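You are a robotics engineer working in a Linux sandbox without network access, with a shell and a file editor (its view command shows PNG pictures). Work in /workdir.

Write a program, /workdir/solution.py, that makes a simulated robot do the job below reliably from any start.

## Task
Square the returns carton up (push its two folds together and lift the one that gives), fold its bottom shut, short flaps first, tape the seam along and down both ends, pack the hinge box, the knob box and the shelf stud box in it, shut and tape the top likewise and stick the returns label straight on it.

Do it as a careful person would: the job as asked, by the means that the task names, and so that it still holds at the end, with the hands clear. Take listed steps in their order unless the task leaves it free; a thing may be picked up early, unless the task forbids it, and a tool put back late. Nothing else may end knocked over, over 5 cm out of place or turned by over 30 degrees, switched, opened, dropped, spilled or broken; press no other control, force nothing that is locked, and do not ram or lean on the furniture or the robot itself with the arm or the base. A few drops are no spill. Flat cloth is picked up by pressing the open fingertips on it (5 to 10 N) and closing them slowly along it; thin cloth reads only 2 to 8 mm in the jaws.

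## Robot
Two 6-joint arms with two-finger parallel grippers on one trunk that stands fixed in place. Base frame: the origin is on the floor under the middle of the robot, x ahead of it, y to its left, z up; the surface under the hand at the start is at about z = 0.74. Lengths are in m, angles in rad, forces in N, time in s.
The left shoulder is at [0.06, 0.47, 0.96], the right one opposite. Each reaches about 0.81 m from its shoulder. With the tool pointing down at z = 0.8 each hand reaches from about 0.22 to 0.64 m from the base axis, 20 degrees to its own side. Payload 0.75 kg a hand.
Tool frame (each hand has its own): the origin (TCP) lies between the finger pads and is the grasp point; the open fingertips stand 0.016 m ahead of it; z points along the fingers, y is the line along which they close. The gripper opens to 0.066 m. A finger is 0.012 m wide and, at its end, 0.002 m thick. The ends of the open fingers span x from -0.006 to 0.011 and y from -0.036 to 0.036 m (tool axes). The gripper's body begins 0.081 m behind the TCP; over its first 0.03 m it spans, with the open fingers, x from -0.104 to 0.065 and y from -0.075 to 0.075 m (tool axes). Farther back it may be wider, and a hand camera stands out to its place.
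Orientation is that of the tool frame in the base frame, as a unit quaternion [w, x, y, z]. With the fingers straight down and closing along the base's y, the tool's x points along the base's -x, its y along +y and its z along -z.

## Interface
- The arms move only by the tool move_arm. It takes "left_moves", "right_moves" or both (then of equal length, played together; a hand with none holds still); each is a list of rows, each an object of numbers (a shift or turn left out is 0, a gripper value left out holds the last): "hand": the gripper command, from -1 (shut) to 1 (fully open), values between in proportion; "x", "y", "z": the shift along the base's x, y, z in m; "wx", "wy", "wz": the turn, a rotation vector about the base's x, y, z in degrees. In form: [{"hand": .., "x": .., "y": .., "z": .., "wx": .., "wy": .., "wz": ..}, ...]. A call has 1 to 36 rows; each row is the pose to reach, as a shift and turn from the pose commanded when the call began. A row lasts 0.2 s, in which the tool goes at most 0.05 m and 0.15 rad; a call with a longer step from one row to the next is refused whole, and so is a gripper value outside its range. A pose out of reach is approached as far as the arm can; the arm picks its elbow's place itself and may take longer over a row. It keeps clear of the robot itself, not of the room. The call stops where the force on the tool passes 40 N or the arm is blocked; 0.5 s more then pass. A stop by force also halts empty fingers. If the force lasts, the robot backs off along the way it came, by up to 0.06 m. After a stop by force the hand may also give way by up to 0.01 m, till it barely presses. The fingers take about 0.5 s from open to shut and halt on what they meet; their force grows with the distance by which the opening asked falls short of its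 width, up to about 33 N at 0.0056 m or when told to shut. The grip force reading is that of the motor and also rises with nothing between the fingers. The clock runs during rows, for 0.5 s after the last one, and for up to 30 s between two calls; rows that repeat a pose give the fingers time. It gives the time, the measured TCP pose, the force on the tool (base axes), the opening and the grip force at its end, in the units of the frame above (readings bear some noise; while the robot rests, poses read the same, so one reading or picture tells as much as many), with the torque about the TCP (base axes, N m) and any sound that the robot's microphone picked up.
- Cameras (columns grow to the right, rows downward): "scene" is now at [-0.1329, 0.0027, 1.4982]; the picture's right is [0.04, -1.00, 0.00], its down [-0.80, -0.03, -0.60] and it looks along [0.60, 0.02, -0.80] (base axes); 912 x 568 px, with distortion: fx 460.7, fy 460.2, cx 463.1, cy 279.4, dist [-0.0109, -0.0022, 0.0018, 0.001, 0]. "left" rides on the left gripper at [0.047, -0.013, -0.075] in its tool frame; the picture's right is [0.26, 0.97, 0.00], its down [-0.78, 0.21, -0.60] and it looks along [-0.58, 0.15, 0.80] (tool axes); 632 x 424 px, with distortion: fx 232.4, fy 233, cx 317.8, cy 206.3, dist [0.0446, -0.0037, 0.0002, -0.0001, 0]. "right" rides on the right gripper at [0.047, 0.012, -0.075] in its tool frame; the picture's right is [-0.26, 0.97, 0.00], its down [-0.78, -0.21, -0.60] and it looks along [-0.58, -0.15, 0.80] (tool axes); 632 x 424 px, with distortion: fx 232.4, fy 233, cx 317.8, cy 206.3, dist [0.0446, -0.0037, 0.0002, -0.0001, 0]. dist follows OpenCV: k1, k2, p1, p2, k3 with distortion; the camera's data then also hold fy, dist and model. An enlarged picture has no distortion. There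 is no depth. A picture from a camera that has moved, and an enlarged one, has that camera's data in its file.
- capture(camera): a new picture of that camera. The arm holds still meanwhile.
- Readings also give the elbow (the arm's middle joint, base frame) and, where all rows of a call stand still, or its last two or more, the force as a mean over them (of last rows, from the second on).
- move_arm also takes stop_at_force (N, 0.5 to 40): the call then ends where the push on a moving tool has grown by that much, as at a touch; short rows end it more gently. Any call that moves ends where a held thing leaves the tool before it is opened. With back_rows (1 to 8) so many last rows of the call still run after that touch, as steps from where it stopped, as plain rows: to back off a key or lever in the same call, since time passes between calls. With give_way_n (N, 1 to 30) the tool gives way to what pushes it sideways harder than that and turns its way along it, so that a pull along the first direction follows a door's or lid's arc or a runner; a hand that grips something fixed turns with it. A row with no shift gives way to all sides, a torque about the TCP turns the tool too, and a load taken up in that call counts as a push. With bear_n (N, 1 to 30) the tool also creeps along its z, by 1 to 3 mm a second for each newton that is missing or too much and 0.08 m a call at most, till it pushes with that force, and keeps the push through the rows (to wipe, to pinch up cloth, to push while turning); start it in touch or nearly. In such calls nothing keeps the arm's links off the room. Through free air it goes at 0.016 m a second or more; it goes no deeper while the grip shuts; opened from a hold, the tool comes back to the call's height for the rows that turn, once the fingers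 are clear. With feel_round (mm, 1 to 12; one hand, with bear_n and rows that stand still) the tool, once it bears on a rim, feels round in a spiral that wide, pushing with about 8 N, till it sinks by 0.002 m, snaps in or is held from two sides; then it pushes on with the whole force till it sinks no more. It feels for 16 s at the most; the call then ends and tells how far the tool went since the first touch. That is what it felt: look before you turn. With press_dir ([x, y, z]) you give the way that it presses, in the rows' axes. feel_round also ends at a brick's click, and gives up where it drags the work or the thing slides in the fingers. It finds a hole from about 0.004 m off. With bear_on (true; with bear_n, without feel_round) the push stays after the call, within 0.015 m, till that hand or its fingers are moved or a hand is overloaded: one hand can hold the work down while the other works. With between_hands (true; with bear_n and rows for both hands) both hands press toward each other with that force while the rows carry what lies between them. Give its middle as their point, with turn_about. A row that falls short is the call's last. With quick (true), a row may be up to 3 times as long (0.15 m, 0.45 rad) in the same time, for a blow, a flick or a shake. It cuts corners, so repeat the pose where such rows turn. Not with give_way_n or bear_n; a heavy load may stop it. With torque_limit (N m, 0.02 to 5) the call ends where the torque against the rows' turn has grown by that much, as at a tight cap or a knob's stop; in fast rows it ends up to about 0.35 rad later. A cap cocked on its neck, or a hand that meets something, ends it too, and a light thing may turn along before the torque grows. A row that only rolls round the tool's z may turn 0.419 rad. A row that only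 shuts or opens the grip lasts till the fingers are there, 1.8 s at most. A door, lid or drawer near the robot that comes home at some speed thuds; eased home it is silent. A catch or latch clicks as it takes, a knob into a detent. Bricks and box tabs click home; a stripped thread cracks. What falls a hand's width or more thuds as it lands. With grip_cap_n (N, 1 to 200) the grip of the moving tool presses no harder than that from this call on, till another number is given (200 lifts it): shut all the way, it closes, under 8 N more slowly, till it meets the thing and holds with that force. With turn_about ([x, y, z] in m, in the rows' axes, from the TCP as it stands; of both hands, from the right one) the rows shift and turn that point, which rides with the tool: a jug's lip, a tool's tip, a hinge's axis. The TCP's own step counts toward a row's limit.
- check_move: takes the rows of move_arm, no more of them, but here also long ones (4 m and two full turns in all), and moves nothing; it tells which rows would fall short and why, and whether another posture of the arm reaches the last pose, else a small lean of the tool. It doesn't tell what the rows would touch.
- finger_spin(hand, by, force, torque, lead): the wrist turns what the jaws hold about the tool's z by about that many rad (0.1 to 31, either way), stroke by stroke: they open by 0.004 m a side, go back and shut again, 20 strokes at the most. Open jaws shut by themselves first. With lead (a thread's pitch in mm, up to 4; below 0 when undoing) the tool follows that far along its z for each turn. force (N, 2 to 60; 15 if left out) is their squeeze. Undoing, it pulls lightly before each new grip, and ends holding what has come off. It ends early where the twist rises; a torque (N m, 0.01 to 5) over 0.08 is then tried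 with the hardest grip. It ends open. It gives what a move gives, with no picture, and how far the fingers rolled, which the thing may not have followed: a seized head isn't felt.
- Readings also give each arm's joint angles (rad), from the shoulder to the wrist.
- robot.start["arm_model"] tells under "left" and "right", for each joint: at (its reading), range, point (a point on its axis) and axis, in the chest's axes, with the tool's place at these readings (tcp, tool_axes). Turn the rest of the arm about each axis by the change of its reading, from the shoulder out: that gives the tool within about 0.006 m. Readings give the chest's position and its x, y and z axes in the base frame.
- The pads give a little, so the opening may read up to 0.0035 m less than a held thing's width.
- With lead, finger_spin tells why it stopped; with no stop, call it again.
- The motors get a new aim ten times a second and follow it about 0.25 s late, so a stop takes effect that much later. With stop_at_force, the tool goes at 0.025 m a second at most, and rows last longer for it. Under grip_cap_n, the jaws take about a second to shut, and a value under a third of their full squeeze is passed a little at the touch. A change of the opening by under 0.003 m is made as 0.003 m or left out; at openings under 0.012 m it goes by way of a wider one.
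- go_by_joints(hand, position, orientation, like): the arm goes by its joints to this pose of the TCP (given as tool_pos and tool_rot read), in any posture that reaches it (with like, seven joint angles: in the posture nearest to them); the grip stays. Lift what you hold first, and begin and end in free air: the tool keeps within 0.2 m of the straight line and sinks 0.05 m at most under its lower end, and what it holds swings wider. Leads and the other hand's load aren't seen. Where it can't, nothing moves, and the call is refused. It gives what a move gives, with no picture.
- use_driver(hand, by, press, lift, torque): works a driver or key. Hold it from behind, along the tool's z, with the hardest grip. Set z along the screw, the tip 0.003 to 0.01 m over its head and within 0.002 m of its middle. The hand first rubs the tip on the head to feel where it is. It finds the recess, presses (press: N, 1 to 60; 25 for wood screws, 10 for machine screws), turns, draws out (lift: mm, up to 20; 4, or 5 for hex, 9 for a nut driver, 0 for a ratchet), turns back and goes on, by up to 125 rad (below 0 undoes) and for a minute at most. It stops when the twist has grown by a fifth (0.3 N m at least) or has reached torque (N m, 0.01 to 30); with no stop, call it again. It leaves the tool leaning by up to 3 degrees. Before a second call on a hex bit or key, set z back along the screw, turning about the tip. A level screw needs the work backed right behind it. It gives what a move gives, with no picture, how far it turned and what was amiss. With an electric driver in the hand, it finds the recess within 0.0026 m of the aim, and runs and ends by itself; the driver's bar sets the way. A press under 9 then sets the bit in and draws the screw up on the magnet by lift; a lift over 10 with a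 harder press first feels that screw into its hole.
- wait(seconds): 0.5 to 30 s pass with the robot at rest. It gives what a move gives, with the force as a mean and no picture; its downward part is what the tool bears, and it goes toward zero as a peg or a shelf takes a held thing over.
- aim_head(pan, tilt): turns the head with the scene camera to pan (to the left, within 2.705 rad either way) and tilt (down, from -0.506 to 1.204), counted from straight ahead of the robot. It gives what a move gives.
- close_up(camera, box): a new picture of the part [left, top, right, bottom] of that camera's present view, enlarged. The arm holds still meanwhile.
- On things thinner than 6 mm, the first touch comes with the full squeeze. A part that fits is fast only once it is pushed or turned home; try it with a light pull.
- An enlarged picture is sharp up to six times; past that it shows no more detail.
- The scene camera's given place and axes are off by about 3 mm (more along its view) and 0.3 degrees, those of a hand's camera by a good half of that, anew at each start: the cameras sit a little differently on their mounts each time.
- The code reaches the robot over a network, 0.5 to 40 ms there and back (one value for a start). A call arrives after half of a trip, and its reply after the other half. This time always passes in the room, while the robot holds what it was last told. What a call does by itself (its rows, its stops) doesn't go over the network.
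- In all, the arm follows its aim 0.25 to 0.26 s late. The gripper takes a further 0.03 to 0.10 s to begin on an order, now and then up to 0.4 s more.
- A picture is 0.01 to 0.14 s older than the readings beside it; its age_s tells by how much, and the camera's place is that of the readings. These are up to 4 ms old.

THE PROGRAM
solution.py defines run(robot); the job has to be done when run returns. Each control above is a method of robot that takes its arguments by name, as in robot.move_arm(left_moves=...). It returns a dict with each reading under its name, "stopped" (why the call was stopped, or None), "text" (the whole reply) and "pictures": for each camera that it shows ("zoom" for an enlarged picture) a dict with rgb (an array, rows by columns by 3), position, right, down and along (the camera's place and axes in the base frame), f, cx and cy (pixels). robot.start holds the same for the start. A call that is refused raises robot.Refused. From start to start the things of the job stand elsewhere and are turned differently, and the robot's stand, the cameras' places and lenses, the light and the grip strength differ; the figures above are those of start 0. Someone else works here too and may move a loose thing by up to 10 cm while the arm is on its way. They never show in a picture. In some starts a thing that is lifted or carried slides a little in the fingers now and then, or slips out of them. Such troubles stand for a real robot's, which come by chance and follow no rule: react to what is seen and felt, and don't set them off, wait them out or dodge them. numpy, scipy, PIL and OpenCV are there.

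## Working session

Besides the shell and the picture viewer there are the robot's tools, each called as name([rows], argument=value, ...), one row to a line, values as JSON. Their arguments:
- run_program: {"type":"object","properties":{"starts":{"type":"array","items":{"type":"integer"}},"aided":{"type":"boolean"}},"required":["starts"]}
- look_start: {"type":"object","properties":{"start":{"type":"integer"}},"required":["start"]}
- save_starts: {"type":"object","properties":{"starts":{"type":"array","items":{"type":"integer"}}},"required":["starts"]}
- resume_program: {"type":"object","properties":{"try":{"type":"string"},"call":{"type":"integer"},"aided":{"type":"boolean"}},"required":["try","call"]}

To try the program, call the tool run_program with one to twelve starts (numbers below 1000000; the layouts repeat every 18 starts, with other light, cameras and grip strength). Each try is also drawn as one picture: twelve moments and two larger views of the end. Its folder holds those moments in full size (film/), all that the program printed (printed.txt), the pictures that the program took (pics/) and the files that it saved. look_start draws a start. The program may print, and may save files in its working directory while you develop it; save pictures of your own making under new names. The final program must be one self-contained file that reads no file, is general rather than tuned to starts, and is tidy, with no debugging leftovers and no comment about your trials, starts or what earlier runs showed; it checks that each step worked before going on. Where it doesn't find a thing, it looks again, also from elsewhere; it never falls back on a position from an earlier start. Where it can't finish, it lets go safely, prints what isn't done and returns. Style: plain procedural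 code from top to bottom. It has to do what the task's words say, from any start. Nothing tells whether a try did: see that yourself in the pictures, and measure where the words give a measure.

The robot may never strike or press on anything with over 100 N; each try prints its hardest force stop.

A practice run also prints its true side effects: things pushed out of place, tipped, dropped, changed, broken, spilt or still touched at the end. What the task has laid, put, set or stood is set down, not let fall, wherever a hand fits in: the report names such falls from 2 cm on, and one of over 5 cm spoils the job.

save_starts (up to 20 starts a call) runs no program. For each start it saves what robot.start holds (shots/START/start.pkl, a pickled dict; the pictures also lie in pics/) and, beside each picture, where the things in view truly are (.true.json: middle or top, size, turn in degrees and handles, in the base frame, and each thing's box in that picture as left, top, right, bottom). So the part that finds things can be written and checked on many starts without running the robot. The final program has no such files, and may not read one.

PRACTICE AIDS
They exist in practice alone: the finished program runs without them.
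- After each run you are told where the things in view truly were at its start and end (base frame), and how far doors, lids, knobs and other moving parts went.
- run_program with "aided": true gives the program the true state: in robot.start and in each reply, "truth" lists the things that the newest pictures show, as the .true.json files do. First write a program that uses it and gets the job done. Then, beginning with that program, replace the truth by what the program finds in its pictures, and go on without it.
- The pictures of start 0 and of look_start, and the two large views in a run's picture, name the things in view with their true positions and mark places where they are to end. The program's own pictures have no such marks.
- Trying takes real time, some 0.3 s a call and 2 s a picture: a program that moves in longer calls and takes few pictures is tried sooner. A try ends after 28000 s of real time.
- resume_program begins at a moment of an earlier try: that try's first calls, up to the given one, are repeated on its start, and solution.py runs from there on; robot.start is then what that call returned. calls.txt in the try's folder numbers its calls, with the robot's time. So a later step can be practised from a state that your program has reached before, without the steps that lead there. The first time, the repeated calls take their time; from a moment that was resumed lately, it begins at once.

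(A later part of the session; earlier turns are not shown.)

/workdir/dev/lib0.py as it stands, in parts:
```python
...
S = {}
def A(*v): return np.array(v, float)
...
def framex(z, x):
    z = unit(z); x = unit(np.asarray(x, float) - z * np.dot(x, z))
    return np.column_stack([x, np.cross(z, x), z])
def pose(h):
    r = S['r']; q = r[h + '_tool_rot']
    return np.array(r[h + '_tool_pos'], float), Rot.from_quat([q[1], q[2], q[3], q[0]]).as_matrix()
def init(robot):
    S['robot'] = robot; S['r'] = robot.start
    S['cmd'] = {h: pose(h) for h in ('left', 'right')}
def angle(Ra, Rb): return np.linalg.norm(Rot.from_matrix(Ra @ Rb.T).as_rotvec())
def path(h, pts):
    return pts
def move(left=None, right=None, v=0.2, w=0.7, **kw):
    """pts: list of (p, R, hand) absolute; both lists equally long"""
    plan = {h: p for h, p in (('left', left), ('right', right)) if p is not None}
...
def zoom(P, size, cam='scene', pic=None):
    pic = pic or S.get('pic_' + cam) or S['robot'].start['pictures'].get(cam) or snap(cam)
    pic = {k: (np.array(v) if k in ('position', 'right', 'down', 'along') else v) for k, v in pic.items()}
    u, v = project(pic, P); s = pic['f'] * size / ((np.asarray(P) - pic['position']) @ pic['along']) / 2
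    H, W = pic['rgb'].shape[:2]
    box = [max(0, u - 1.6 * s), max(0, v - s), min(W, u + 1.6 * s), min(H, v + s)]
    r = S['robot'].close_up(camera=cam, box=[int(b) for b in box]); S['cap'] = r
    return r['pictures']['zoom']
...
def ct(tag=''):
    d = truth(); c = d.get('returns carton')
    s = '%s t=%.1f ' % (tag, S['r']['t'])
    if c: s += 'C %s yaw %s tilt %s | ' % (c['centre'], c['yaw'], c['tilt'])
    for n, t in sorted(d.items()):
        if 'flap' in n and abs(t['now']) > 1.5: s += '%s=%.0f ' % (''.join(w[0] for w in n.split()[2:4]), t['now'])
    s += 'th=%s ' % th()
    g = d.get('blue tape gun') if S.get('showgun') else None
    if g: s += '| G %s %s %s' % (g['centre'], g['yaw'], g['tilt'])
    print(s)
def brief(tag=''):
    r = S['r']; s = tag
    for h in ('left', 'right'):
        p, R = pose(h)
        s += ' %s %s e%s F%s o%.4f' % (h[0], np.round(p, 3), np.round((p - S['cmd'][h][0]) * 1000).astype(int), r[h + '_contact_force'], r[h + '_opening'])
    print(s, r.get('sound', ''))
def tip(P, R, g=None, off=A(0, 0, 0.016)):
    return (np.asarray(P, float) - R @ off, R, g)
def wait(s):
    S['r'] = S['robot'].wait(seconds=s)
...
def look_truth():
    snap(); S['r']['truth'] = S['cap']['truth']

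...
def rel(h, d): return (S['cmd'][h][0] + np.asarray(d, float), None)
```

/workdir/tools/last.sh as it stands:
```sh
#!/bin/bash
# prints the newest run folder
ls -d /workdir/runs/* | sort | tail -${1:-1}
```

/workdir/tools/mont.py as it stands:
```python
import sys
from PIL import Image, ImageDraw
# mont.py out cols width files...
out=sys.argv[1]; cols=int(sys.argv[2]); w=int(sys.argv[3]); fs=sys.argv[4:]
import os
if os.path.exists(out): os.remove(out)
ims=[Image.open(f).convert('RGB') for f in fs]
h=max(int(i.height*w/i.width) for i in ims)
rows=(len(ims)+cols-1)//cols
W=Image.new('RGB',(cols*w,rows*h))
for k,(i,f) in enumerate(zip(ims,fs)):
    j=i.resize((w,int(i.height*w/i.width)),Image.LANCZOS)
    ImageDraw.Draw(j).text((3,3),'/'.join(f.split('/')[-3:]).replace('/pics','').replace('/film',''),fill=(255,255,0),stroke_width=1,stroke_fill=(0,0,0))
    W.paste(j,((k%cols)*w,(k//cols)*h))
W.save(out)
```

```bash
cd /workdir; R=$(tools/last.sh); head -22 $R/printed.txt | cut -c1-130; tail -1 $R/calls.txt; python3 tools/mont.py m.png 1 700 $R/pics/*zoom.png
```

```text
down l [0.341 0.203 0.767] e[1 1 6] F[0.8, -0.2, 1.0] o0.0660 r [ 0.349 -0.448  0.953] e[-1  2  3] F[2.6, 0.7, 0.1] o0.0660 
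grip l [0.34  0.202 0.765] e[0 1 5] F[0.1, 0.8, 3.6] o0.0512 r [ 0.349 -0.448  0.953] e[-1  2  3] F[3.1, 1.1, -0.1] o0.0660 
[0.339, 0.215, 0.847] -57.0 2
up l [0.337 0.207 0.853] e[-3  6 -7] F[0.6, 0.9, -4.0] o0.0512 r [ 0.349 -0.448  0.953] e[-1  2  3] F[2.1, 0.8, -0.9] o0.0660 
[0.301, 0.423, 0.759] 0.0
down l [0.328 0.054 0.769] e[-2 -1  5] F[0.7, -0.9, 1.4] o0.0660 r [ 0.349 -0.448  0.953] e[-1  2  3] F[2.8, 0.3, 0.0] o0.0660 
grip l [0.328 0.055 0.767] e[-2  0  3] F[-0.5, 0.6, 0.8] o0.0442 r [ 0.349 -0.448  0.953] e[-1  2  3] F[2.9, 0.8, 0.1] o0.0660 
[0.321, 0.067, 0.839] 24.0 2
up l [0.325 0.062 0.847] e[ -5   7 -17] F[-0.7, -0.1, -3.7] o0.0440 r [ 0.349 -0.448  0.953] e[-1  2  3] F[3.0, 0.1, -1.1] o0.0660
[0.292, 0.335, 0.759] 0.0
 l [0.375 0.006 0.771] e[-3  5 -2] F[-2.2, 3.2, 1.0] o0.0660 r [ 0.375 -0.419  0.774] e[0 1 9] F[0.8, 0.3, 2.0] o0.0660 
touch l [0.376 0.005 0.758] e[-2  4  1] F[-2.7, 5.1, 5.2] o0.0660 r [ 0.374 -0.419  0.758] e[-1  1 13] F[-7.3, -3.6, 19.5] o0.0646
 l [0.376 0.005 0.758] e[-2  4 -2] F[-2.2, 3.2, 3.7] o0.0658 r [ 0.374 -0.419  0.759] e[-2  1  9] F[-3.5, -1.1, 10.5] o0.0654 
 l [ 0.379 -0.011  0.76 ] e[ 1  8 -1] F[-4.5, 9.3, 5.8] o0.0656 r [ 0.38  -0.405  0.759] e[  5 -15   9] F[0.1, -8.9, 5.5] o0.0660 
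 t=45.2 C [0.375, -0.13, 0.742] yaw -91.0 tilt 0 | th=2.0 
 l [ 0.383 -0.008  0.76 ] e[ 4 11 -1] F[-4.9, 12.4, 7.7] o0.0656 r [ 0.379 -0.398  0.802] e[  4 -20   2] F[1.7, -11.5, -1.5] o0.06
 t=47.0 C [0.377, -0.127, 0.753] yaw -92.0 tilt 6 | th=2.0 
 l [ 0.386 -0.007  0.76 ] e[ 8 15  0] F[-5.2, 15.5, 8.4] o0.0658 r [ 0.38  -0.396  0.804] e[  4 -23   1] F[1.1, -14.7, -0.9] o0.06
 t=47.7 C [0.381, -0.125, 0.754] yaw -92.0 tilt 6 | th=2.1 
 l [ 0.387 -0.007  0.76 ] e[ 9 18  0] F[-7.7, 20.1, 13.9] o0.0658 r [ 0.38  -0.395  0.806] e[  4 -27   1] F[1.6, -16.6, 0.6] o0.06
 t=48.4 C [0.382, -0.125, 0.755] yaw -92.0 tilt 7 | th=2.1 
 l [ 0.39  -0.008  0.761] e[11 20  0] F[-9.1, 24.7, 16.0] o0.0660 r [ 0.38  -0.395  0.809] e[  5 -32   1] F[0.7, -20.6, -0.2] o0.0
45 51.4 s close_up
```

View /workdir/m.png

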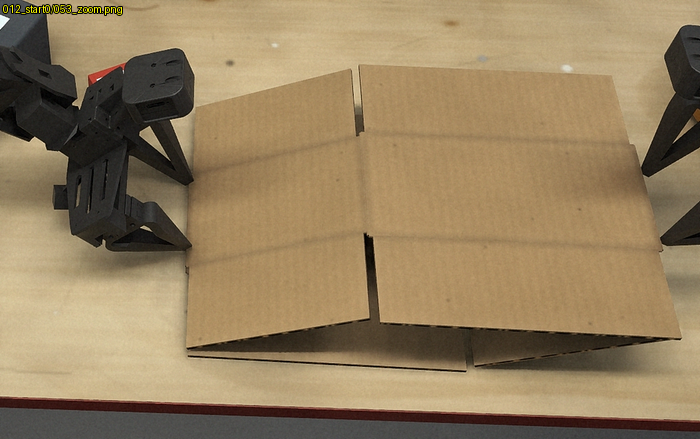

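```bash
cd /workdir; cat > dev/harness.py <<'E'

# ---- development harness ----
import pickle as _pk, base64 as _b64
_run = run
class _Spy:
    def __init__(s, robot, n):
        s._r = robot; s._n = n; s.start = robot.start; s.Refused = robot.Refused; s._log = {}
    def _keep(s):
        s._log[s._n] = _pk.dumps({k: v for k, v in S.items() if k not in ('robot', 'r', 'cap', 'reading') and not k.startswith('pic')})
    def __getattr__(s, name):
        f = getattr(s._r, name)
        def g(**kw):
            s._keep(); r = f(**kw); s._n += 1; s.last = r
            return r
        return g
def run(robot):
    spy = _Spy(robot, _BASE)
    S['resume'] = _pk.loads(_b64.b64decode(_STATE)) if _STATE else None
    try: _run(spy)
    finally:
        spy._keep(); _pk.dump(spy._log, open('states.pkl', 'wb'))
E
cat > b.sh <<'E'
#!/bin/bash
# b.sh [-r rundir call] files...   (dev build with harness)
cd /workdir; B=0; ST=""
if [ "$1" = "-r" ]; then B=$3; ST=$(python3 -c "
import pickle,base64
d=pickle.loads(pickle.load(open('$2/states.pkl','rb'))[$3]); d.pop('resume',None)
print(base64.b64encode(pickle.dumps(d)).decode())"); shift 3; fi
cat "$@" dev/harness.py > solution.py; echo "_BASE = $B; _STATE = '$ST'" >> solution.py; python3 -m py_compile solution.py && echo built
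E
python3 - <<'E'
s=open('/workdir/dev/lib0.py').read()
s=s.replace("""    S['cmd'] = {h: pose(h) for h in ('left', 'right')}
""","""    S['cmd'] = {h: pose(h) for h in ('left', 'right')}
    if S.get('resume'): S.update(S.pop('resume'))
def callno(): return S['robot']._n
def ori(d, lean):
    a = np.radians(lean); return framex(d * np.sin(a) - Z * np.cos(a), -d * np.cos(a) - Z * np.sin(a))
""")
s=s.replace("s = '%s t=%.1f ' % (tag, S['r']['t'])","s = '%s #%d ' % (tag, callno())")
open('/workdir/dev/lib0.py','w').write(s)
E
cat > dev/e8.py <<'E'
def run(robot):
    init(robot)
    RL=ori(-Y,45); RR=ori(Y,30)
    S['cmd']={'left':(pose('left')[0]-A(.020,.027,.001),RL),'right':(pose('right')[0]-A(.006,-.039,.001),RR)}
    look_truth()
    move(left=rel('left',A(0.01,0.018,0)),right=rel('right',A(0,-0.028,0)),v=0.05); brief(); ct()
    x=0.388
    PL=S['cmd']['left'][0]+RL@A(0,0,0.016); PR=S['cmd']['right'][0]+RR@A(0,0,0.016)
    t0=np.radians(24.6); B=PR-0.15*A(0,-np.cos(t0),np.sin(t0))
    for t_ in (40,55,70,80,90):
        t=np.radians(t_); k=(t_-25)/65
        move(left=tip(PL,ori(-Y,45+5*k)),right=tip(B+0.15*A(0,-np.cos(t),np.sin(t)),ori(Y,30+25*k)),v=0.05); brief(str(t_)); ct()
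    zoom(A(x,-0.15,0.8),0.35)
    for t_,g in ((97,30),(105,22),(115,15),(125,10),(130,8)):
        t=np.radians(t_); d=np.sqrt(.22**2+.15**2+2*.22*.15*np.cos(t)); al=np.arctan2(.15*np.sin(t),.22+.15*np.cos(t)); phi=al-np.radians(g)
        L=B+0.22*A(0,np.cos(phi),np.sin(phi)); L+=PL-(B+0.22*Y)
        R=B+0.15*A(0,-np.cos(t-phi),np.sin(t-phi))
        move(left=tip(L,ori(-Y,50+np.degrees(phi)*0.5)),right=tip(R,ori(Y,60)),v=0.04); brief(str(t_)); ct()
        if t_ in (115,130): zoom(A(x,-0.15,0.8),0.35)
    for t_,g in ((115,15),(105,22),(97,36),(90,34),(80,32),(70,28),(60,24)):
        t=np.radians(t_); d=np.sqrt(.22**2+.15**2+2*.22*.15*np.cos(t)); al=np.arctan2(.15*np.sin(t),.22+.15*np.cos(t)); phi=max(0,al-np.radians(g))
        L=B+0.22*A(0,np.cos(phi),np.sin(phi)); L+=PL-(B+0.22*Y)
        R=B+0.15*A(0,-np.cos(t-phi),np.sin(t-phi))
        move(left=tip(L,ori(-Y,50+np.degrees(phi)*0.5)),right=tip(R,ori(Y,60)),v=0.04); ct(str(t_))
    move(right=rel('right',A(0,-0.06,0))); ct()
    wait(3); ct()
    zoom(A(x,-0.15,0.8),0.35)
E
./b.sh dev/lib0.py dev/e8.py; sed -i 's/_BASE = 0/_BASE = 44/' solution.py
```

```text
built
```

resume_program(try="runs/012_start0", call=44, aided=true)

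```text
start 0: the program ran to its end; ended at 81 s after 25 calls; force stops 0; side effects: rt carton right is still touched; picture: runs/013_start0/film.png
truly, at the start (base frame, m): returns carton middle [0.375, -0.132, 0.742], turned -90.0 degrees; hinge box middle [0.338, 0.208, 0.759], turned -56.0 degrees; returns carton inside top [0.331, -0.133, 0.818], turned -90.0 degrees; knob box middle [0.325, 0.058, 0.759], turned 24.0 degrees; shelf stud box middle [0.531, 0.038, 0.754], turned 117.0 degrees; returns label middle [0.523, 0.204, 0.815], turned -117.0 degrees; returns carton left wall middle [0.375, -0.097, 0.748], turned to 2.0 degrees (shut 90.0, open 0.0); returns carton left bottom flap middle [0.29, -0.098, 0.748], turned to 0.0 degrees (shut 90.0, open 0.0); returns carton front bottom flap middle [0.287, -0.133, 0.742], turned to 0.0 degrees (shut 90.0, open 0.0); label feeder middle [0.546, 0.193, 0.777], turned -117.0 degrees; returns carton left top flap middle [0.46, -0.097, 0.748], turned to 0.0 degrees (shut 90.0, open 0.0); returns carton front top flap middle [0.464, -0.132, 0.742], turned to 0.0 degrees (shut 90.0, open 0.0); returns carton back wall middle [0.376, -0.282, 0.751], turned to 178.0 degrees (shut 90.0, open 0.0); returns carton back bottom flap middle [0.288, -0.283, 0.751], turned to 0.0 degrees (shut 90.0, open 0.0); returns carton back top flap middle [0.465, -0.282, 0.751], turned to 0.0 degrees (shut 90.0, open 0.0)
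truly, at the end (base frame, m): returns carton middle [0.378, -0.179, 0.742], turned -91.0 degrees; hinge box middle [0.301, 0.423, 0.759], turned 0.0 degrees; knob box middle [0.292, 0.335, 0.759], turned 0.0 degrees; shelf stud box middle [0.531, 0.038, 0.754], turned 117.0 degrees; returns label middle [0.523, 0.204, 0.815], turned -117.0 degrees; returns carton right wall middle [0.375, -0.327, 0.808], turned to 61.1 degrees (shut 90.0, open 0.0); returns carton left wall middle [0.379, -0.104, 0.81], turned to 61.1 degrees (shut 90.0, open 0.0); returns carton right bottom flap middle [0.29, -0.326, 0.808], turned to -0.0 degrees (shut 90.0, open 0.0); returns carton back wall middle [0.376, -0.252, 0.877], turned to 118.9 degrees (shut 90.0, open 0.0); returns carton right top flap middle [0.46, -0.329, 0.808], turned to -0.0 degrees (shut 90.0, open 0.0); returns carton left top flap middle [0.464, -0.106, 0.81], turned to 0.5 degrees (shut 90.0, open 0.0); returns carton left bottom flap middle [0.294, -0.103, 0.81], turned to -0.0 degrees (shut 90.0, open 0.0); returns carton back bottom flap middle [0.288, -0.25, 0.877], turned to -0.0 degrees (shut 90.0, open 0.0); returns carton back top flap middle [0.465, -0.253, 0.877], turned to -0.0 degrees (shut 90.0, open 0.0); returns carton front top flap middle [0.466, -0.181, 0.742], turned to 0.0 degrees (shut 90.0, open 0.0); returns carton front bottom flap middle [0.289, -0.178, 0.742], turned to 0.3 degrees (shut 90.0, open 0.0)
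truly, parts that move: returns carton left wall turns from 90 (shut) to 0 (open) degrees: 2 at the start, 2 to 135 on the way, 61.1 at the end; returns carton left bottom flap turns from 90 (shut) to 0 (open) degrees: 0 at the start, 0 to 0 on the way, -0 at the end; returns carton front bottom flap turns from 90 (shut) to 0 (open) degrees: 0 at the start, 0 to 0.3 on the way, 0.3 at the end; returns carton left top flap turns from 90 (shut) to 0 (open) degrees: 0 at the start, 0 to 0.5 on the way, 0.5 at the end; returns carton front top flap turns from 90 (shut) to 0 (open) degrees: 0 at the start, 0 to 0 on the way, 0 at the end; returns carton back wall turns from 90 (shut) to 0 (open) degrees: 178 at the start, 45 to 178 on the way, 118.9 at the end; returns carton back bottom flap turns from 90 (shut) to 0 (open) degrees: 0 at the start, 0 to 0 on the way, -0 at the end; returns carton back top flap turns from 90 (shut) to 0 (open) degrees: 0 at the start, 0 to 0 on the way, -0 at the end
6 C [0.392, -0.129, 0.742] yaw -92.0 tilt 0 | th=26.2 
40 l [ 0.397 -0.009  0.761] e[10 10  1] F[0.7, 5.1, 2.7] o0.0660 r [ 0.377 -0.369  0.852] e[  2 -13   2] F[1.5, -6.7, 0.5] o0.0660 
 #47 C [0.391, -0.129, 0.742] yaw -92.0 tilt 0 | th=40.1 
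55 l [ 0.398 -0.009  0.76 ] e[10 10  1] F[0.0, 8.4, 5.1] o0.0660 r [ 0.379 -0.341  0.879] e[  4 -13   4] F[1.3, -7.4, 2.0] o0.0660 
 #48 C [0.391, -0.13, 0.742] yaw -92.0 tilt 0 | th=56.2 
70 l [ 0.397 -0.008  0.759] e[10 10  0] F[1.3, 6.1, 2.3] o0.0660 r [ 0.379 -0.302  0.9  ] e[ 3 -7  7] F[0.3, -4.0, 4.2] o0.0660 
 #49 C [0.389, -0.134, 0.742] yaw -92.0 tilt 0 | th=75.2 
80 l [ 0.395 -0.012  0.761] e[7 6 2] F[0.8, 1.5, 1.4] o0.0660 r [ 0.377 -0.275  0.905] e[ 1 -4  6] F[-0.9, -2.3, 1.6] o0.0660 
 #50 C [0.383, -0.14, 0.742] yaw -92.0 tilt 0 | th=88.1 
90 l [ 0.394 -0.014  0.761] e[6 5 2] F[0.9, 1.2, 0.6] o0.0660 r [ 0.376 -0.25   0.907] e[ 0 -5  7] F[-0.3, -2.4, 2.3] o0.0660 
 #51 C [0.381, -0.143, 0.744] yaw -91.0 tilt 1 | th=98.0 
97 l [ 0.386 -0.014  0.767] e[ -1   5 -16] F[3.1, -1.6, -3.0] o0.0660 r [ 0.376 -0.245  0.907] e[ 1 -1  8] F[0.7, -0.5, 1.1] o0.0660 
 #53 C [0.381, -0.146, 0.746] yaw -91.0 tilt 2 | th=100.8 
105 l [ 0.389 -0.019  0.803] e[  2   7 -18] F[3.5, -0.6, -2.8] o0.0660 r [ 0.377 -0.25   0.906] e[ 1 -1  7] F[1.1, -1.0, 1.3] o0.0660 
 #54 C [0.382, -0.167, 0.747] yaw -91.0 tilt 3 | th=105.9 
115 l [ 0.39  -0.027  0.828] e[  3  12 -25] F[0.2, 2.1, -3.7] o0.0660 r [ 0.378 -0.251  0.905] e[ 2 -3  7] F[0.7, -2.6, 2.1] o0.0660 
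 #55 C [0.396, -0.19, 0.758] yaw -87.0 tilt 7 | th=117.5 
125 l [ 0.391 -0.04   0.848] e[  3  11 -25] F[-0.5, 2.2, -2.8] o0.0660 r [ 0.376 -0.244  0.904] e[ 1 -5  5] F[-1.3, -2.4, 0.9] o0.0660 
 #57 C [0.394, -0.192, 0.781] yaw -83.0 tilt 14 | th=131.6 
130 l [ 0.392 -0.044  0.855] e[  4  12 -26] F[-0.3, 4.2, -3.3] o0.0660 r [ 0.376 -0.238  0.903] e[ 0 -6  5] F[-1.9, -3.5, 1.3] o0.0660 
 #58 C [0.388, -0.179, 0.79] yaw -85.0 tilt 20 | th=135.0 
115 #60 C [0.394, -0.197, 0.772] yaw -85.0 tilt 11 | th=128.2 
105 #61 C [0.383, -0.194, 0.746] yaw -89.0 tilt 2 | th=116.2 
97 #62 C [0.38, -0.191, 0.742] yaw -90.0 tilt 0 | th=111.2 
90 #63 C [0.38, -0.191, 0.742] yaw -90.0 tilt 0 | th=111.1 
80 #64 C [0.38, -0.191, 0.742] yaw -90.0 tilt 0 | th=109.1 
70 #65 C [0.38, -0.191, 0.742] yaw -90.0 tilt 0 | th=101.2 
60 #66 C [0.38, -0.191, 0.742] yaw -90.0 tilt 0 | th=92.5 
 #67 C [0.378, -0.181, 0.742] yaw -91.0 tilt 0 | th=61.2 
 #68 C [0.378, -0.179, 0.742] yaw -91.0 tilt 0 | th=61.1
```

```bash
cd /workdir; R=$(tools/last.sh); head -14 $R/printed.txt | cut -c1-130; tail -1 $R/calls.txt; python3 tools/mont.py m.png 2 700 $R/pics/*zoom.png
```

```text
 l [ 0.398 -0.01   0.761] e[10  9  1] F[1.8, 6.1, 4.1] o0.0660 r [ 0.379 -0.387  0.822] e[  3 -11   5] F[1.7, -8.3, 1.8] o0.0660 
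 #46 C [0.392, -0.129, 0.742] yaw -92.0 tilt 0 | th=26.2 
40 l [ 0.397 -0.009  0.761] e[10 10  1] F[0.7, 5.1, 2.7] o0.0660 r [ 0.377 -0.369  0.852] e[  2 -13   2] F[1.5, -6.7, 0.5] o0.0660
 #47 C [0.391, -0.129, 0.742] yaw -92.0 tilt 0 | th=40.1 
55 l [ 0.398 -0.009  0.76 ] e[10 10  1] F[0.0, 8.4, 5.1] o0.0660 r [ 0.379 -0.341  0.879] e[  4 -13   4] F[1.3, -7.4, 2.0] o0.0660
 #48 C [0.391, -0.13, 0.742] yaw -92.0 tilt 0 | th=56.2 
70 l [ 0.397 -0.008  0.759] e[10 10  0] F[1.3, 6.1, 2.3] o0.0660 r [ 0.379 -0.302  0.9  ] e[ 3 -7  7] F[0.3, -4.0, 4.2] o0.0660 
 #49 C [0.389, -0.134, 0.742] yaw -92.0 tilt 0 | th=75.2 
80 l [ 0.395 -0.012  0.761] e[7 6 2] F[0.8, 1.5, 1.4] o0.0660 r [ 0.377 -0.275  0.905] e[ 1 -4  6] F[-0.9, -2.3, 1.6] o0.0660 
 #50 C [0.383, -0.14, 0.742] yaw -92.0 tilt 0 | th=88.1 
90 l [ 0.394 -0.014  0.761] e[6 5 2] F[0.9, 1.2, 0.6] o0.0660 r [ 0.376 -0.25   0.907] e[ 0 -5  7] F[-0.3, -2.4, 2.3] o0.0660 
 #51 C [0.381, -0.143, 0.744] yaw -91.0 tilt 1 | th=98.0 
97 l [ 0.386 -0.014  0.767] e[ -1   5 -16] F[3.1, -1.6, -3.0] o0.0660 r [ 0.376 -0.245  0.907] e[ 1 -1  8] F[0.7, -0.5, 1.1] o0.06
 #53 C [0.381, -0.146, 0.746] yaw -91.0 tilt 2 | th=100.8 
69 80.5 s close_up
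```

View /workdir/m.png

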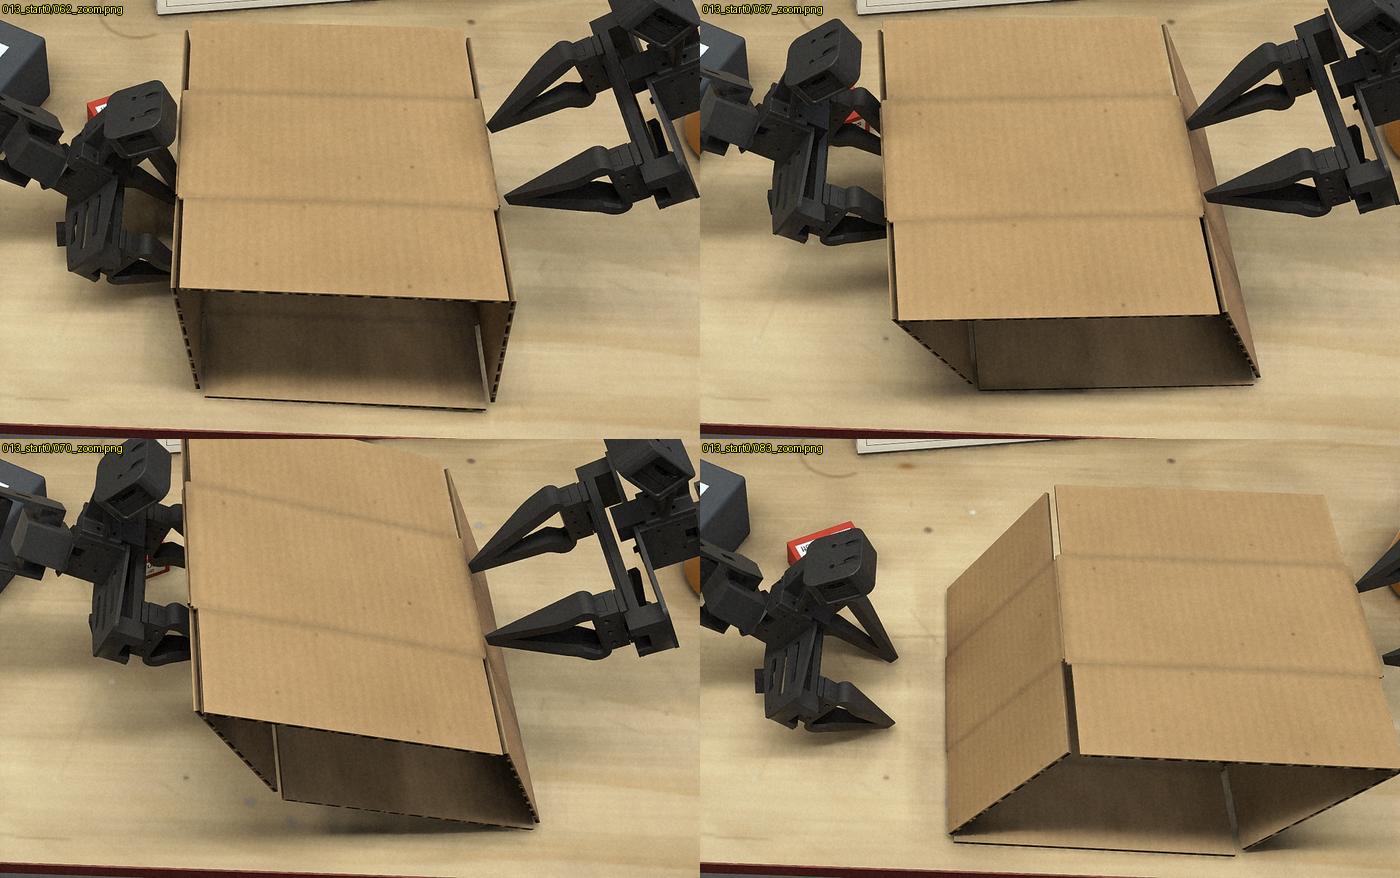

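```bash
cd /workdir && cat dev/lib0.py && cat dev/harness.py && cat b.sh && ls runs
```

```text
import json, time
import numpy as np, cv2
from scipy.spatial.transform import Rotation as Rot, Slerp
np.set_printoptions(precision=4, suppress=True, linewidth=160)
S = {}
def A(*v): return np.array(v, float)
def unit(v): return np.asarray(v, float) / np.linalg.norm(v)
def rot(axis, deg): return Rot.from_rotvec(unit(axis) * np.radians(deg)).as_matrix()
X, Y, Z = np.eye(3)
DOWN = np.diag([-1., 1, -1])
def frame(z, y):
    z = unit(z); y = unit(np.asarray(y, float) - z * np.dot(y, z))
    return np.column_stack([np.cross(y, z), y, z])
def framex(z, x):
    z = unit(z); x = unit(np.asarray(x, float) - z * np.dot(x, z))
    return np.column_stack([x, np.cross(z, x), z])
def pose(h):
    r = S['r']; q = r[h + '_tool_rot']
    return np.array(r[h + '_tool_pos'], float), Rot.from_quat([q[1], q[2], q[3], q[0]]).as_matrix()
def init(robot):
    S['robot'] = robot; S['r'] = robot.start
    S['cmd'] = {h: pose(h) for h in ('left', 'right')}
    if S.get('resume'): S.update(S.pop('resume'))
def callno(): return S['robot']._n
def ori(d, lean):
    a = np.radians(lean); return framex(d * np.sin(a) - Z * np.cos(a), -d * np.cos(a) - Z * np.sin(a))
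def angle(Ra, Rb): return np.linalg.norm(Rot.from_matrix(Ra @ Rb.T).as_rotvec())
def path(h, pts):
    return pts
def move(left=None, right=None, v=0.2, w=0.7, **kw):
    """pts: list of (p, R, hand) absolute; both lists equally long"""
    plan = {h: p for h, p in (('left', left), ('right', right)) if p is not None}
    plan = {h: (p if isinstance(p, list) else [p]) for h, p in plan.items()}
    rows = {h: [] for h in plan}
    cur = {h: S['cmd'][h] for h in plan}
    for i in range(max(len(p) for p in plan.values())):
        n = 1; tg = {}
        for h, pts in plan.items():
            t = tuple(pts[min(i, len(pts) - 1)]) + (None, None)
            p = cur[h][0] if t[0] is None else np.asarray(t[0], float); R = cur[h][1] if t[1] is None else t[1]
            tg[h] = (p, R, t[2])
            n = max(n, int(np.ceil(np.linalg.norm(p - cur[h][0]) / (0.2 * v) - 1e-6)), int(np.ceil(angle(R, cur[h][1]) / (0.2 * w) - 1e-6)))
        for h in plan:
            p, R, g = tg[h]; rv = Rot.from_matrix(R @ cur[h][1].T).as_rotvec()
            for k in range(1, n + 1):
                rows[h].append((cur[h][0] + (p - cur[h][0]) * k / n, Rot.from_rotvec(rv * k / n).as_matrix() @ cur[h][1], g))
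            cur[h] = (p, R)
    N = len(next(iter(rows.values())))
    for a in range(0, N, 36):
        args = {}
        for h in plan:
            p0, R0 = S['cmd'][h]; out = []
            for p, R, g in rows[h][a:a + 36]:
                d = p - p0; rv = np.degrees(Rot.from_matrix(R @ R0.T).as_rotvec())
                row = dict(x=d[0], y=d[1], z=d[2], wx=rv[0], wy=rv[1], wz=rv[2])
                if g is not None: row['hand'] = g
                out.append({k: float(x) for k, x in row.items()})
            args[h + '_moves'] = out
        r = S['r'] = S['robot'].move_arm(**args, **kw)
        for h in plan:
            S['cmd'][h] = rows[h][a:a + 36][-1][:2]
        if r['stopped']:
            print('STOPPED', r['stopped'])
            sync()
            break
    return r
def show(tag=''):
    r = S['r']
    for h in ('left', 'right'):
        p, R = pose(h)
        print(tag, 't=%.1f' % r['t'], h[0], p, 'err', np.round((p - S['cmd'][h][0]) * 1000, 1), '%.1fdeg' % np.degrees(angle(R, S['cmd'][h][1])), 'F', r[h + '_contact_force'], 'op', r[h + '_opening'], r[h + '_grip_force'], 'q', r[h + '_joint angles'])
def truth(name=None):
    d = {t['name']: t for t in S['r'].get('truth', [])}
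    return d if name is None else d.get(name)
def snap(cam='scene'):
    r = S['robot'].capture(camera=cam); S['cap'] = r; S['pic_' + cam] = r['pictures'][cam]
    return r['pictures'][cam]
def project(pic, P):
    d = np.asarray(P, float) - pic['position']
    z = d @ pic['along']
    return np.stack([pic['cx'] + pic['f'] * (d @ pic['right']) / z, pic['cy'] + pic['f'] * (d @ pic['down']) / z], -1)
def zoom(P, size, cam='scene', pic=None):
    pic = pic or S.get('pic_' + cam) or S['robot'].start['pictures'].get(cam) or snap(cam)
    pic = {k: (np.array(v) if k in ('position', 'right', 'down', 'along') else v) for k, v in pic.items()}
    u, v = project(pic, P); s = pic['f'] * size / ((np.asarray(P) - pic['position']) @ pic['along']) / 2
    H, W = pic['rgb'].shape[:2]
    box = [max(0, u - 1.6 * s), max(0, v - s), min(W, u + 1.6 * s), min(H, v + s)]
    r = S['robot'].close_up(camera=cam, box=[int(b) for b in box]); S['cap'] = r
    return r['pictures']['zoom']
CAMP = {'left': A(0.047, -0.013, -0.075), 'right': A(0.047, 0.012, -0.075)}
def ct(tag=''):
    d = truth(); c = d.get('returns carton')
    s = '%s #%d ' % (tag, callno())
    if c: s += 'C %s yaw %s tilt %s | ' % (c['centre'], c['yaw'], c['tilt'])
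    for n, t in sorted(d.items()):
        if 'flap' in n and abs(t['now']) > 1.5: s += '%s=%.0f ' % (''.join(w[0] for w in n.split()[2:4]), t['now'])
    s += 'th=%s ' % th()
    g = d.get('blue tape gun') if S.get('showgun') else None
    if g: s += '| G %s %s %s' % (g['centre'], g['yaw'], g['tilt'])
    print(s)
def brief(tag=''):
    r = S['r']; s = tag
    for h in ('left', 'right'):
        p, R = pose(h)
        s += ' %s %s e%s F%s o%.4f' % (h[0], np.round(p, 3), np.round((p - S['cmd'][h][0]) * 1000).astype(int), r[h + '_contact_force'], r[h + '_opening'])
    print(s, r.get('sound', ''))
def tip(P, R, g=None, off=A(0, 0, 0.016)):
    return (np.asarray(P, float) - R @ off, R, g)
def wait(s):
    S['r'] = S['robot'].wait(seconds=s)
def touch(hands, d=-Z, step=0.004, most=0.06, lag=0.005):
    """step along d until the hand stops following; returns measured TCP at touch"""
    live = list(hands); acc = {h: 0 for h in hands}
    for i in range(int(most / step)):
        p0 = {h: pose(h)[0] for h in live}
        move(**{h: (S['cmd'][h][0] + d * step, None) for h in live})
        for h in list(live):
            went = (pose(h)[0] - p0[h]) @ d
            acc[h] = acc[h] + step - went if went < 0.5 * step else 0
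            if acc[h] > lag: live.remove(h)
        if not live: break
    return not live
def sync(*hands):
    for h in hands or ('left', 'right'): S['cmd'][h] = pose(h)
def th():
    d = truth()
    for n, f in (('left wall', lambda a: a), ('right wall', lambda a: a), ('back wall', lambda a: 180 - a)):
        if 'returns carton ' + n in d: return f(d['returns carton ' + n]['now'])
def look_truth():
    snap(); S['r']['truth'] = S['cap']['truth']

def reach(left=None, right=None, tol=0.0015, n=3, **kw):
    plan = {h: p for h, p in (('left', left), ('right', right)) if p is not None}
    move(left, right, **kw)
    goal = {h: (p[-1] if isinstance(p, list) else p) for h, p in plan.items()}
    for i in range(n):
        fix = {}
        for h, g in goal.items():
            p, R = pose(h); c, Rc = S['cmd'][h]
            Rg = Rc if g[1] is None else g[1]
            if np.linalg.norm(g[0] - p) > tol or angle(Rg, R) > 0.02:
                fix[h] = (c + np.clip(g[0] - p, -0.02, 0.02), Rg @ R.T @ Rc if g[1] is not None else None)
        if not fix: break
        move(**fix)
def rel(h, d): return (S['cmd'][h][0] + np.asarray(d, float), None)

# ---- development harness ----
import pickle as _pk, base64 as _b64
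_run = run
class _Spy:
    def __init__(s, robot, n):
        s._r = robot; s._n = n; s.start = robot.start; s.Refused = robot.Refused; s._log = {}
    def _keep(s):
        s._log[s._n] = _pk.dumps({k: v for k, v in S.items() if k not in ('robot', 'r', 'cap', 'reading') and not k.startswith('pic')})
    def __getattr__(s, name):
        f = getattr(s._r, name)
        def g(**kw):
            s._keep(); r = f(**kw); s._n += 1; s.last = r
            return r
        return g
def run(robot):
    spy = _Spy(robot, _BASE)
    S['resume'] = _pk.loads(_b64.b64decode(_STATE)) if _STATE else None
    try: _run(spy)
    finally:
        spy._keep(); _pk.dump(spy._log, open('states.pkl', 'wb'))
#!/bin/bash
# b.sh [-r rundir call] files...   (dev build with harness)
cd /workdir; B=0; ST=""
if [ "$1" = "-r" ]; then B=$3; ST=$(python3 -c "
import pickle,base64
d=pickle.loads(pickle.load(open('$2/states.pkl','rb'))[$3]); d.pop('resume',None)
print(base64.b64encode(pickle.dumps(d)).decode())"); shift 3; fi
cat "$@" dev/harness.py > solution.py; echo "_BASE = $B; _STATE = '$ST'" >> solution.py; python3 -m py_compile solution.py && echo built
002_start0
003_start0
004_start0
005_start0
006_start0
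007_start0
008_start0
009_start0
010_start0
011_start0
011_start1
011_start2
011_start3
011_start4
011_start5
011_start6
011_start7
011_start8
012_start0
013_start0
```

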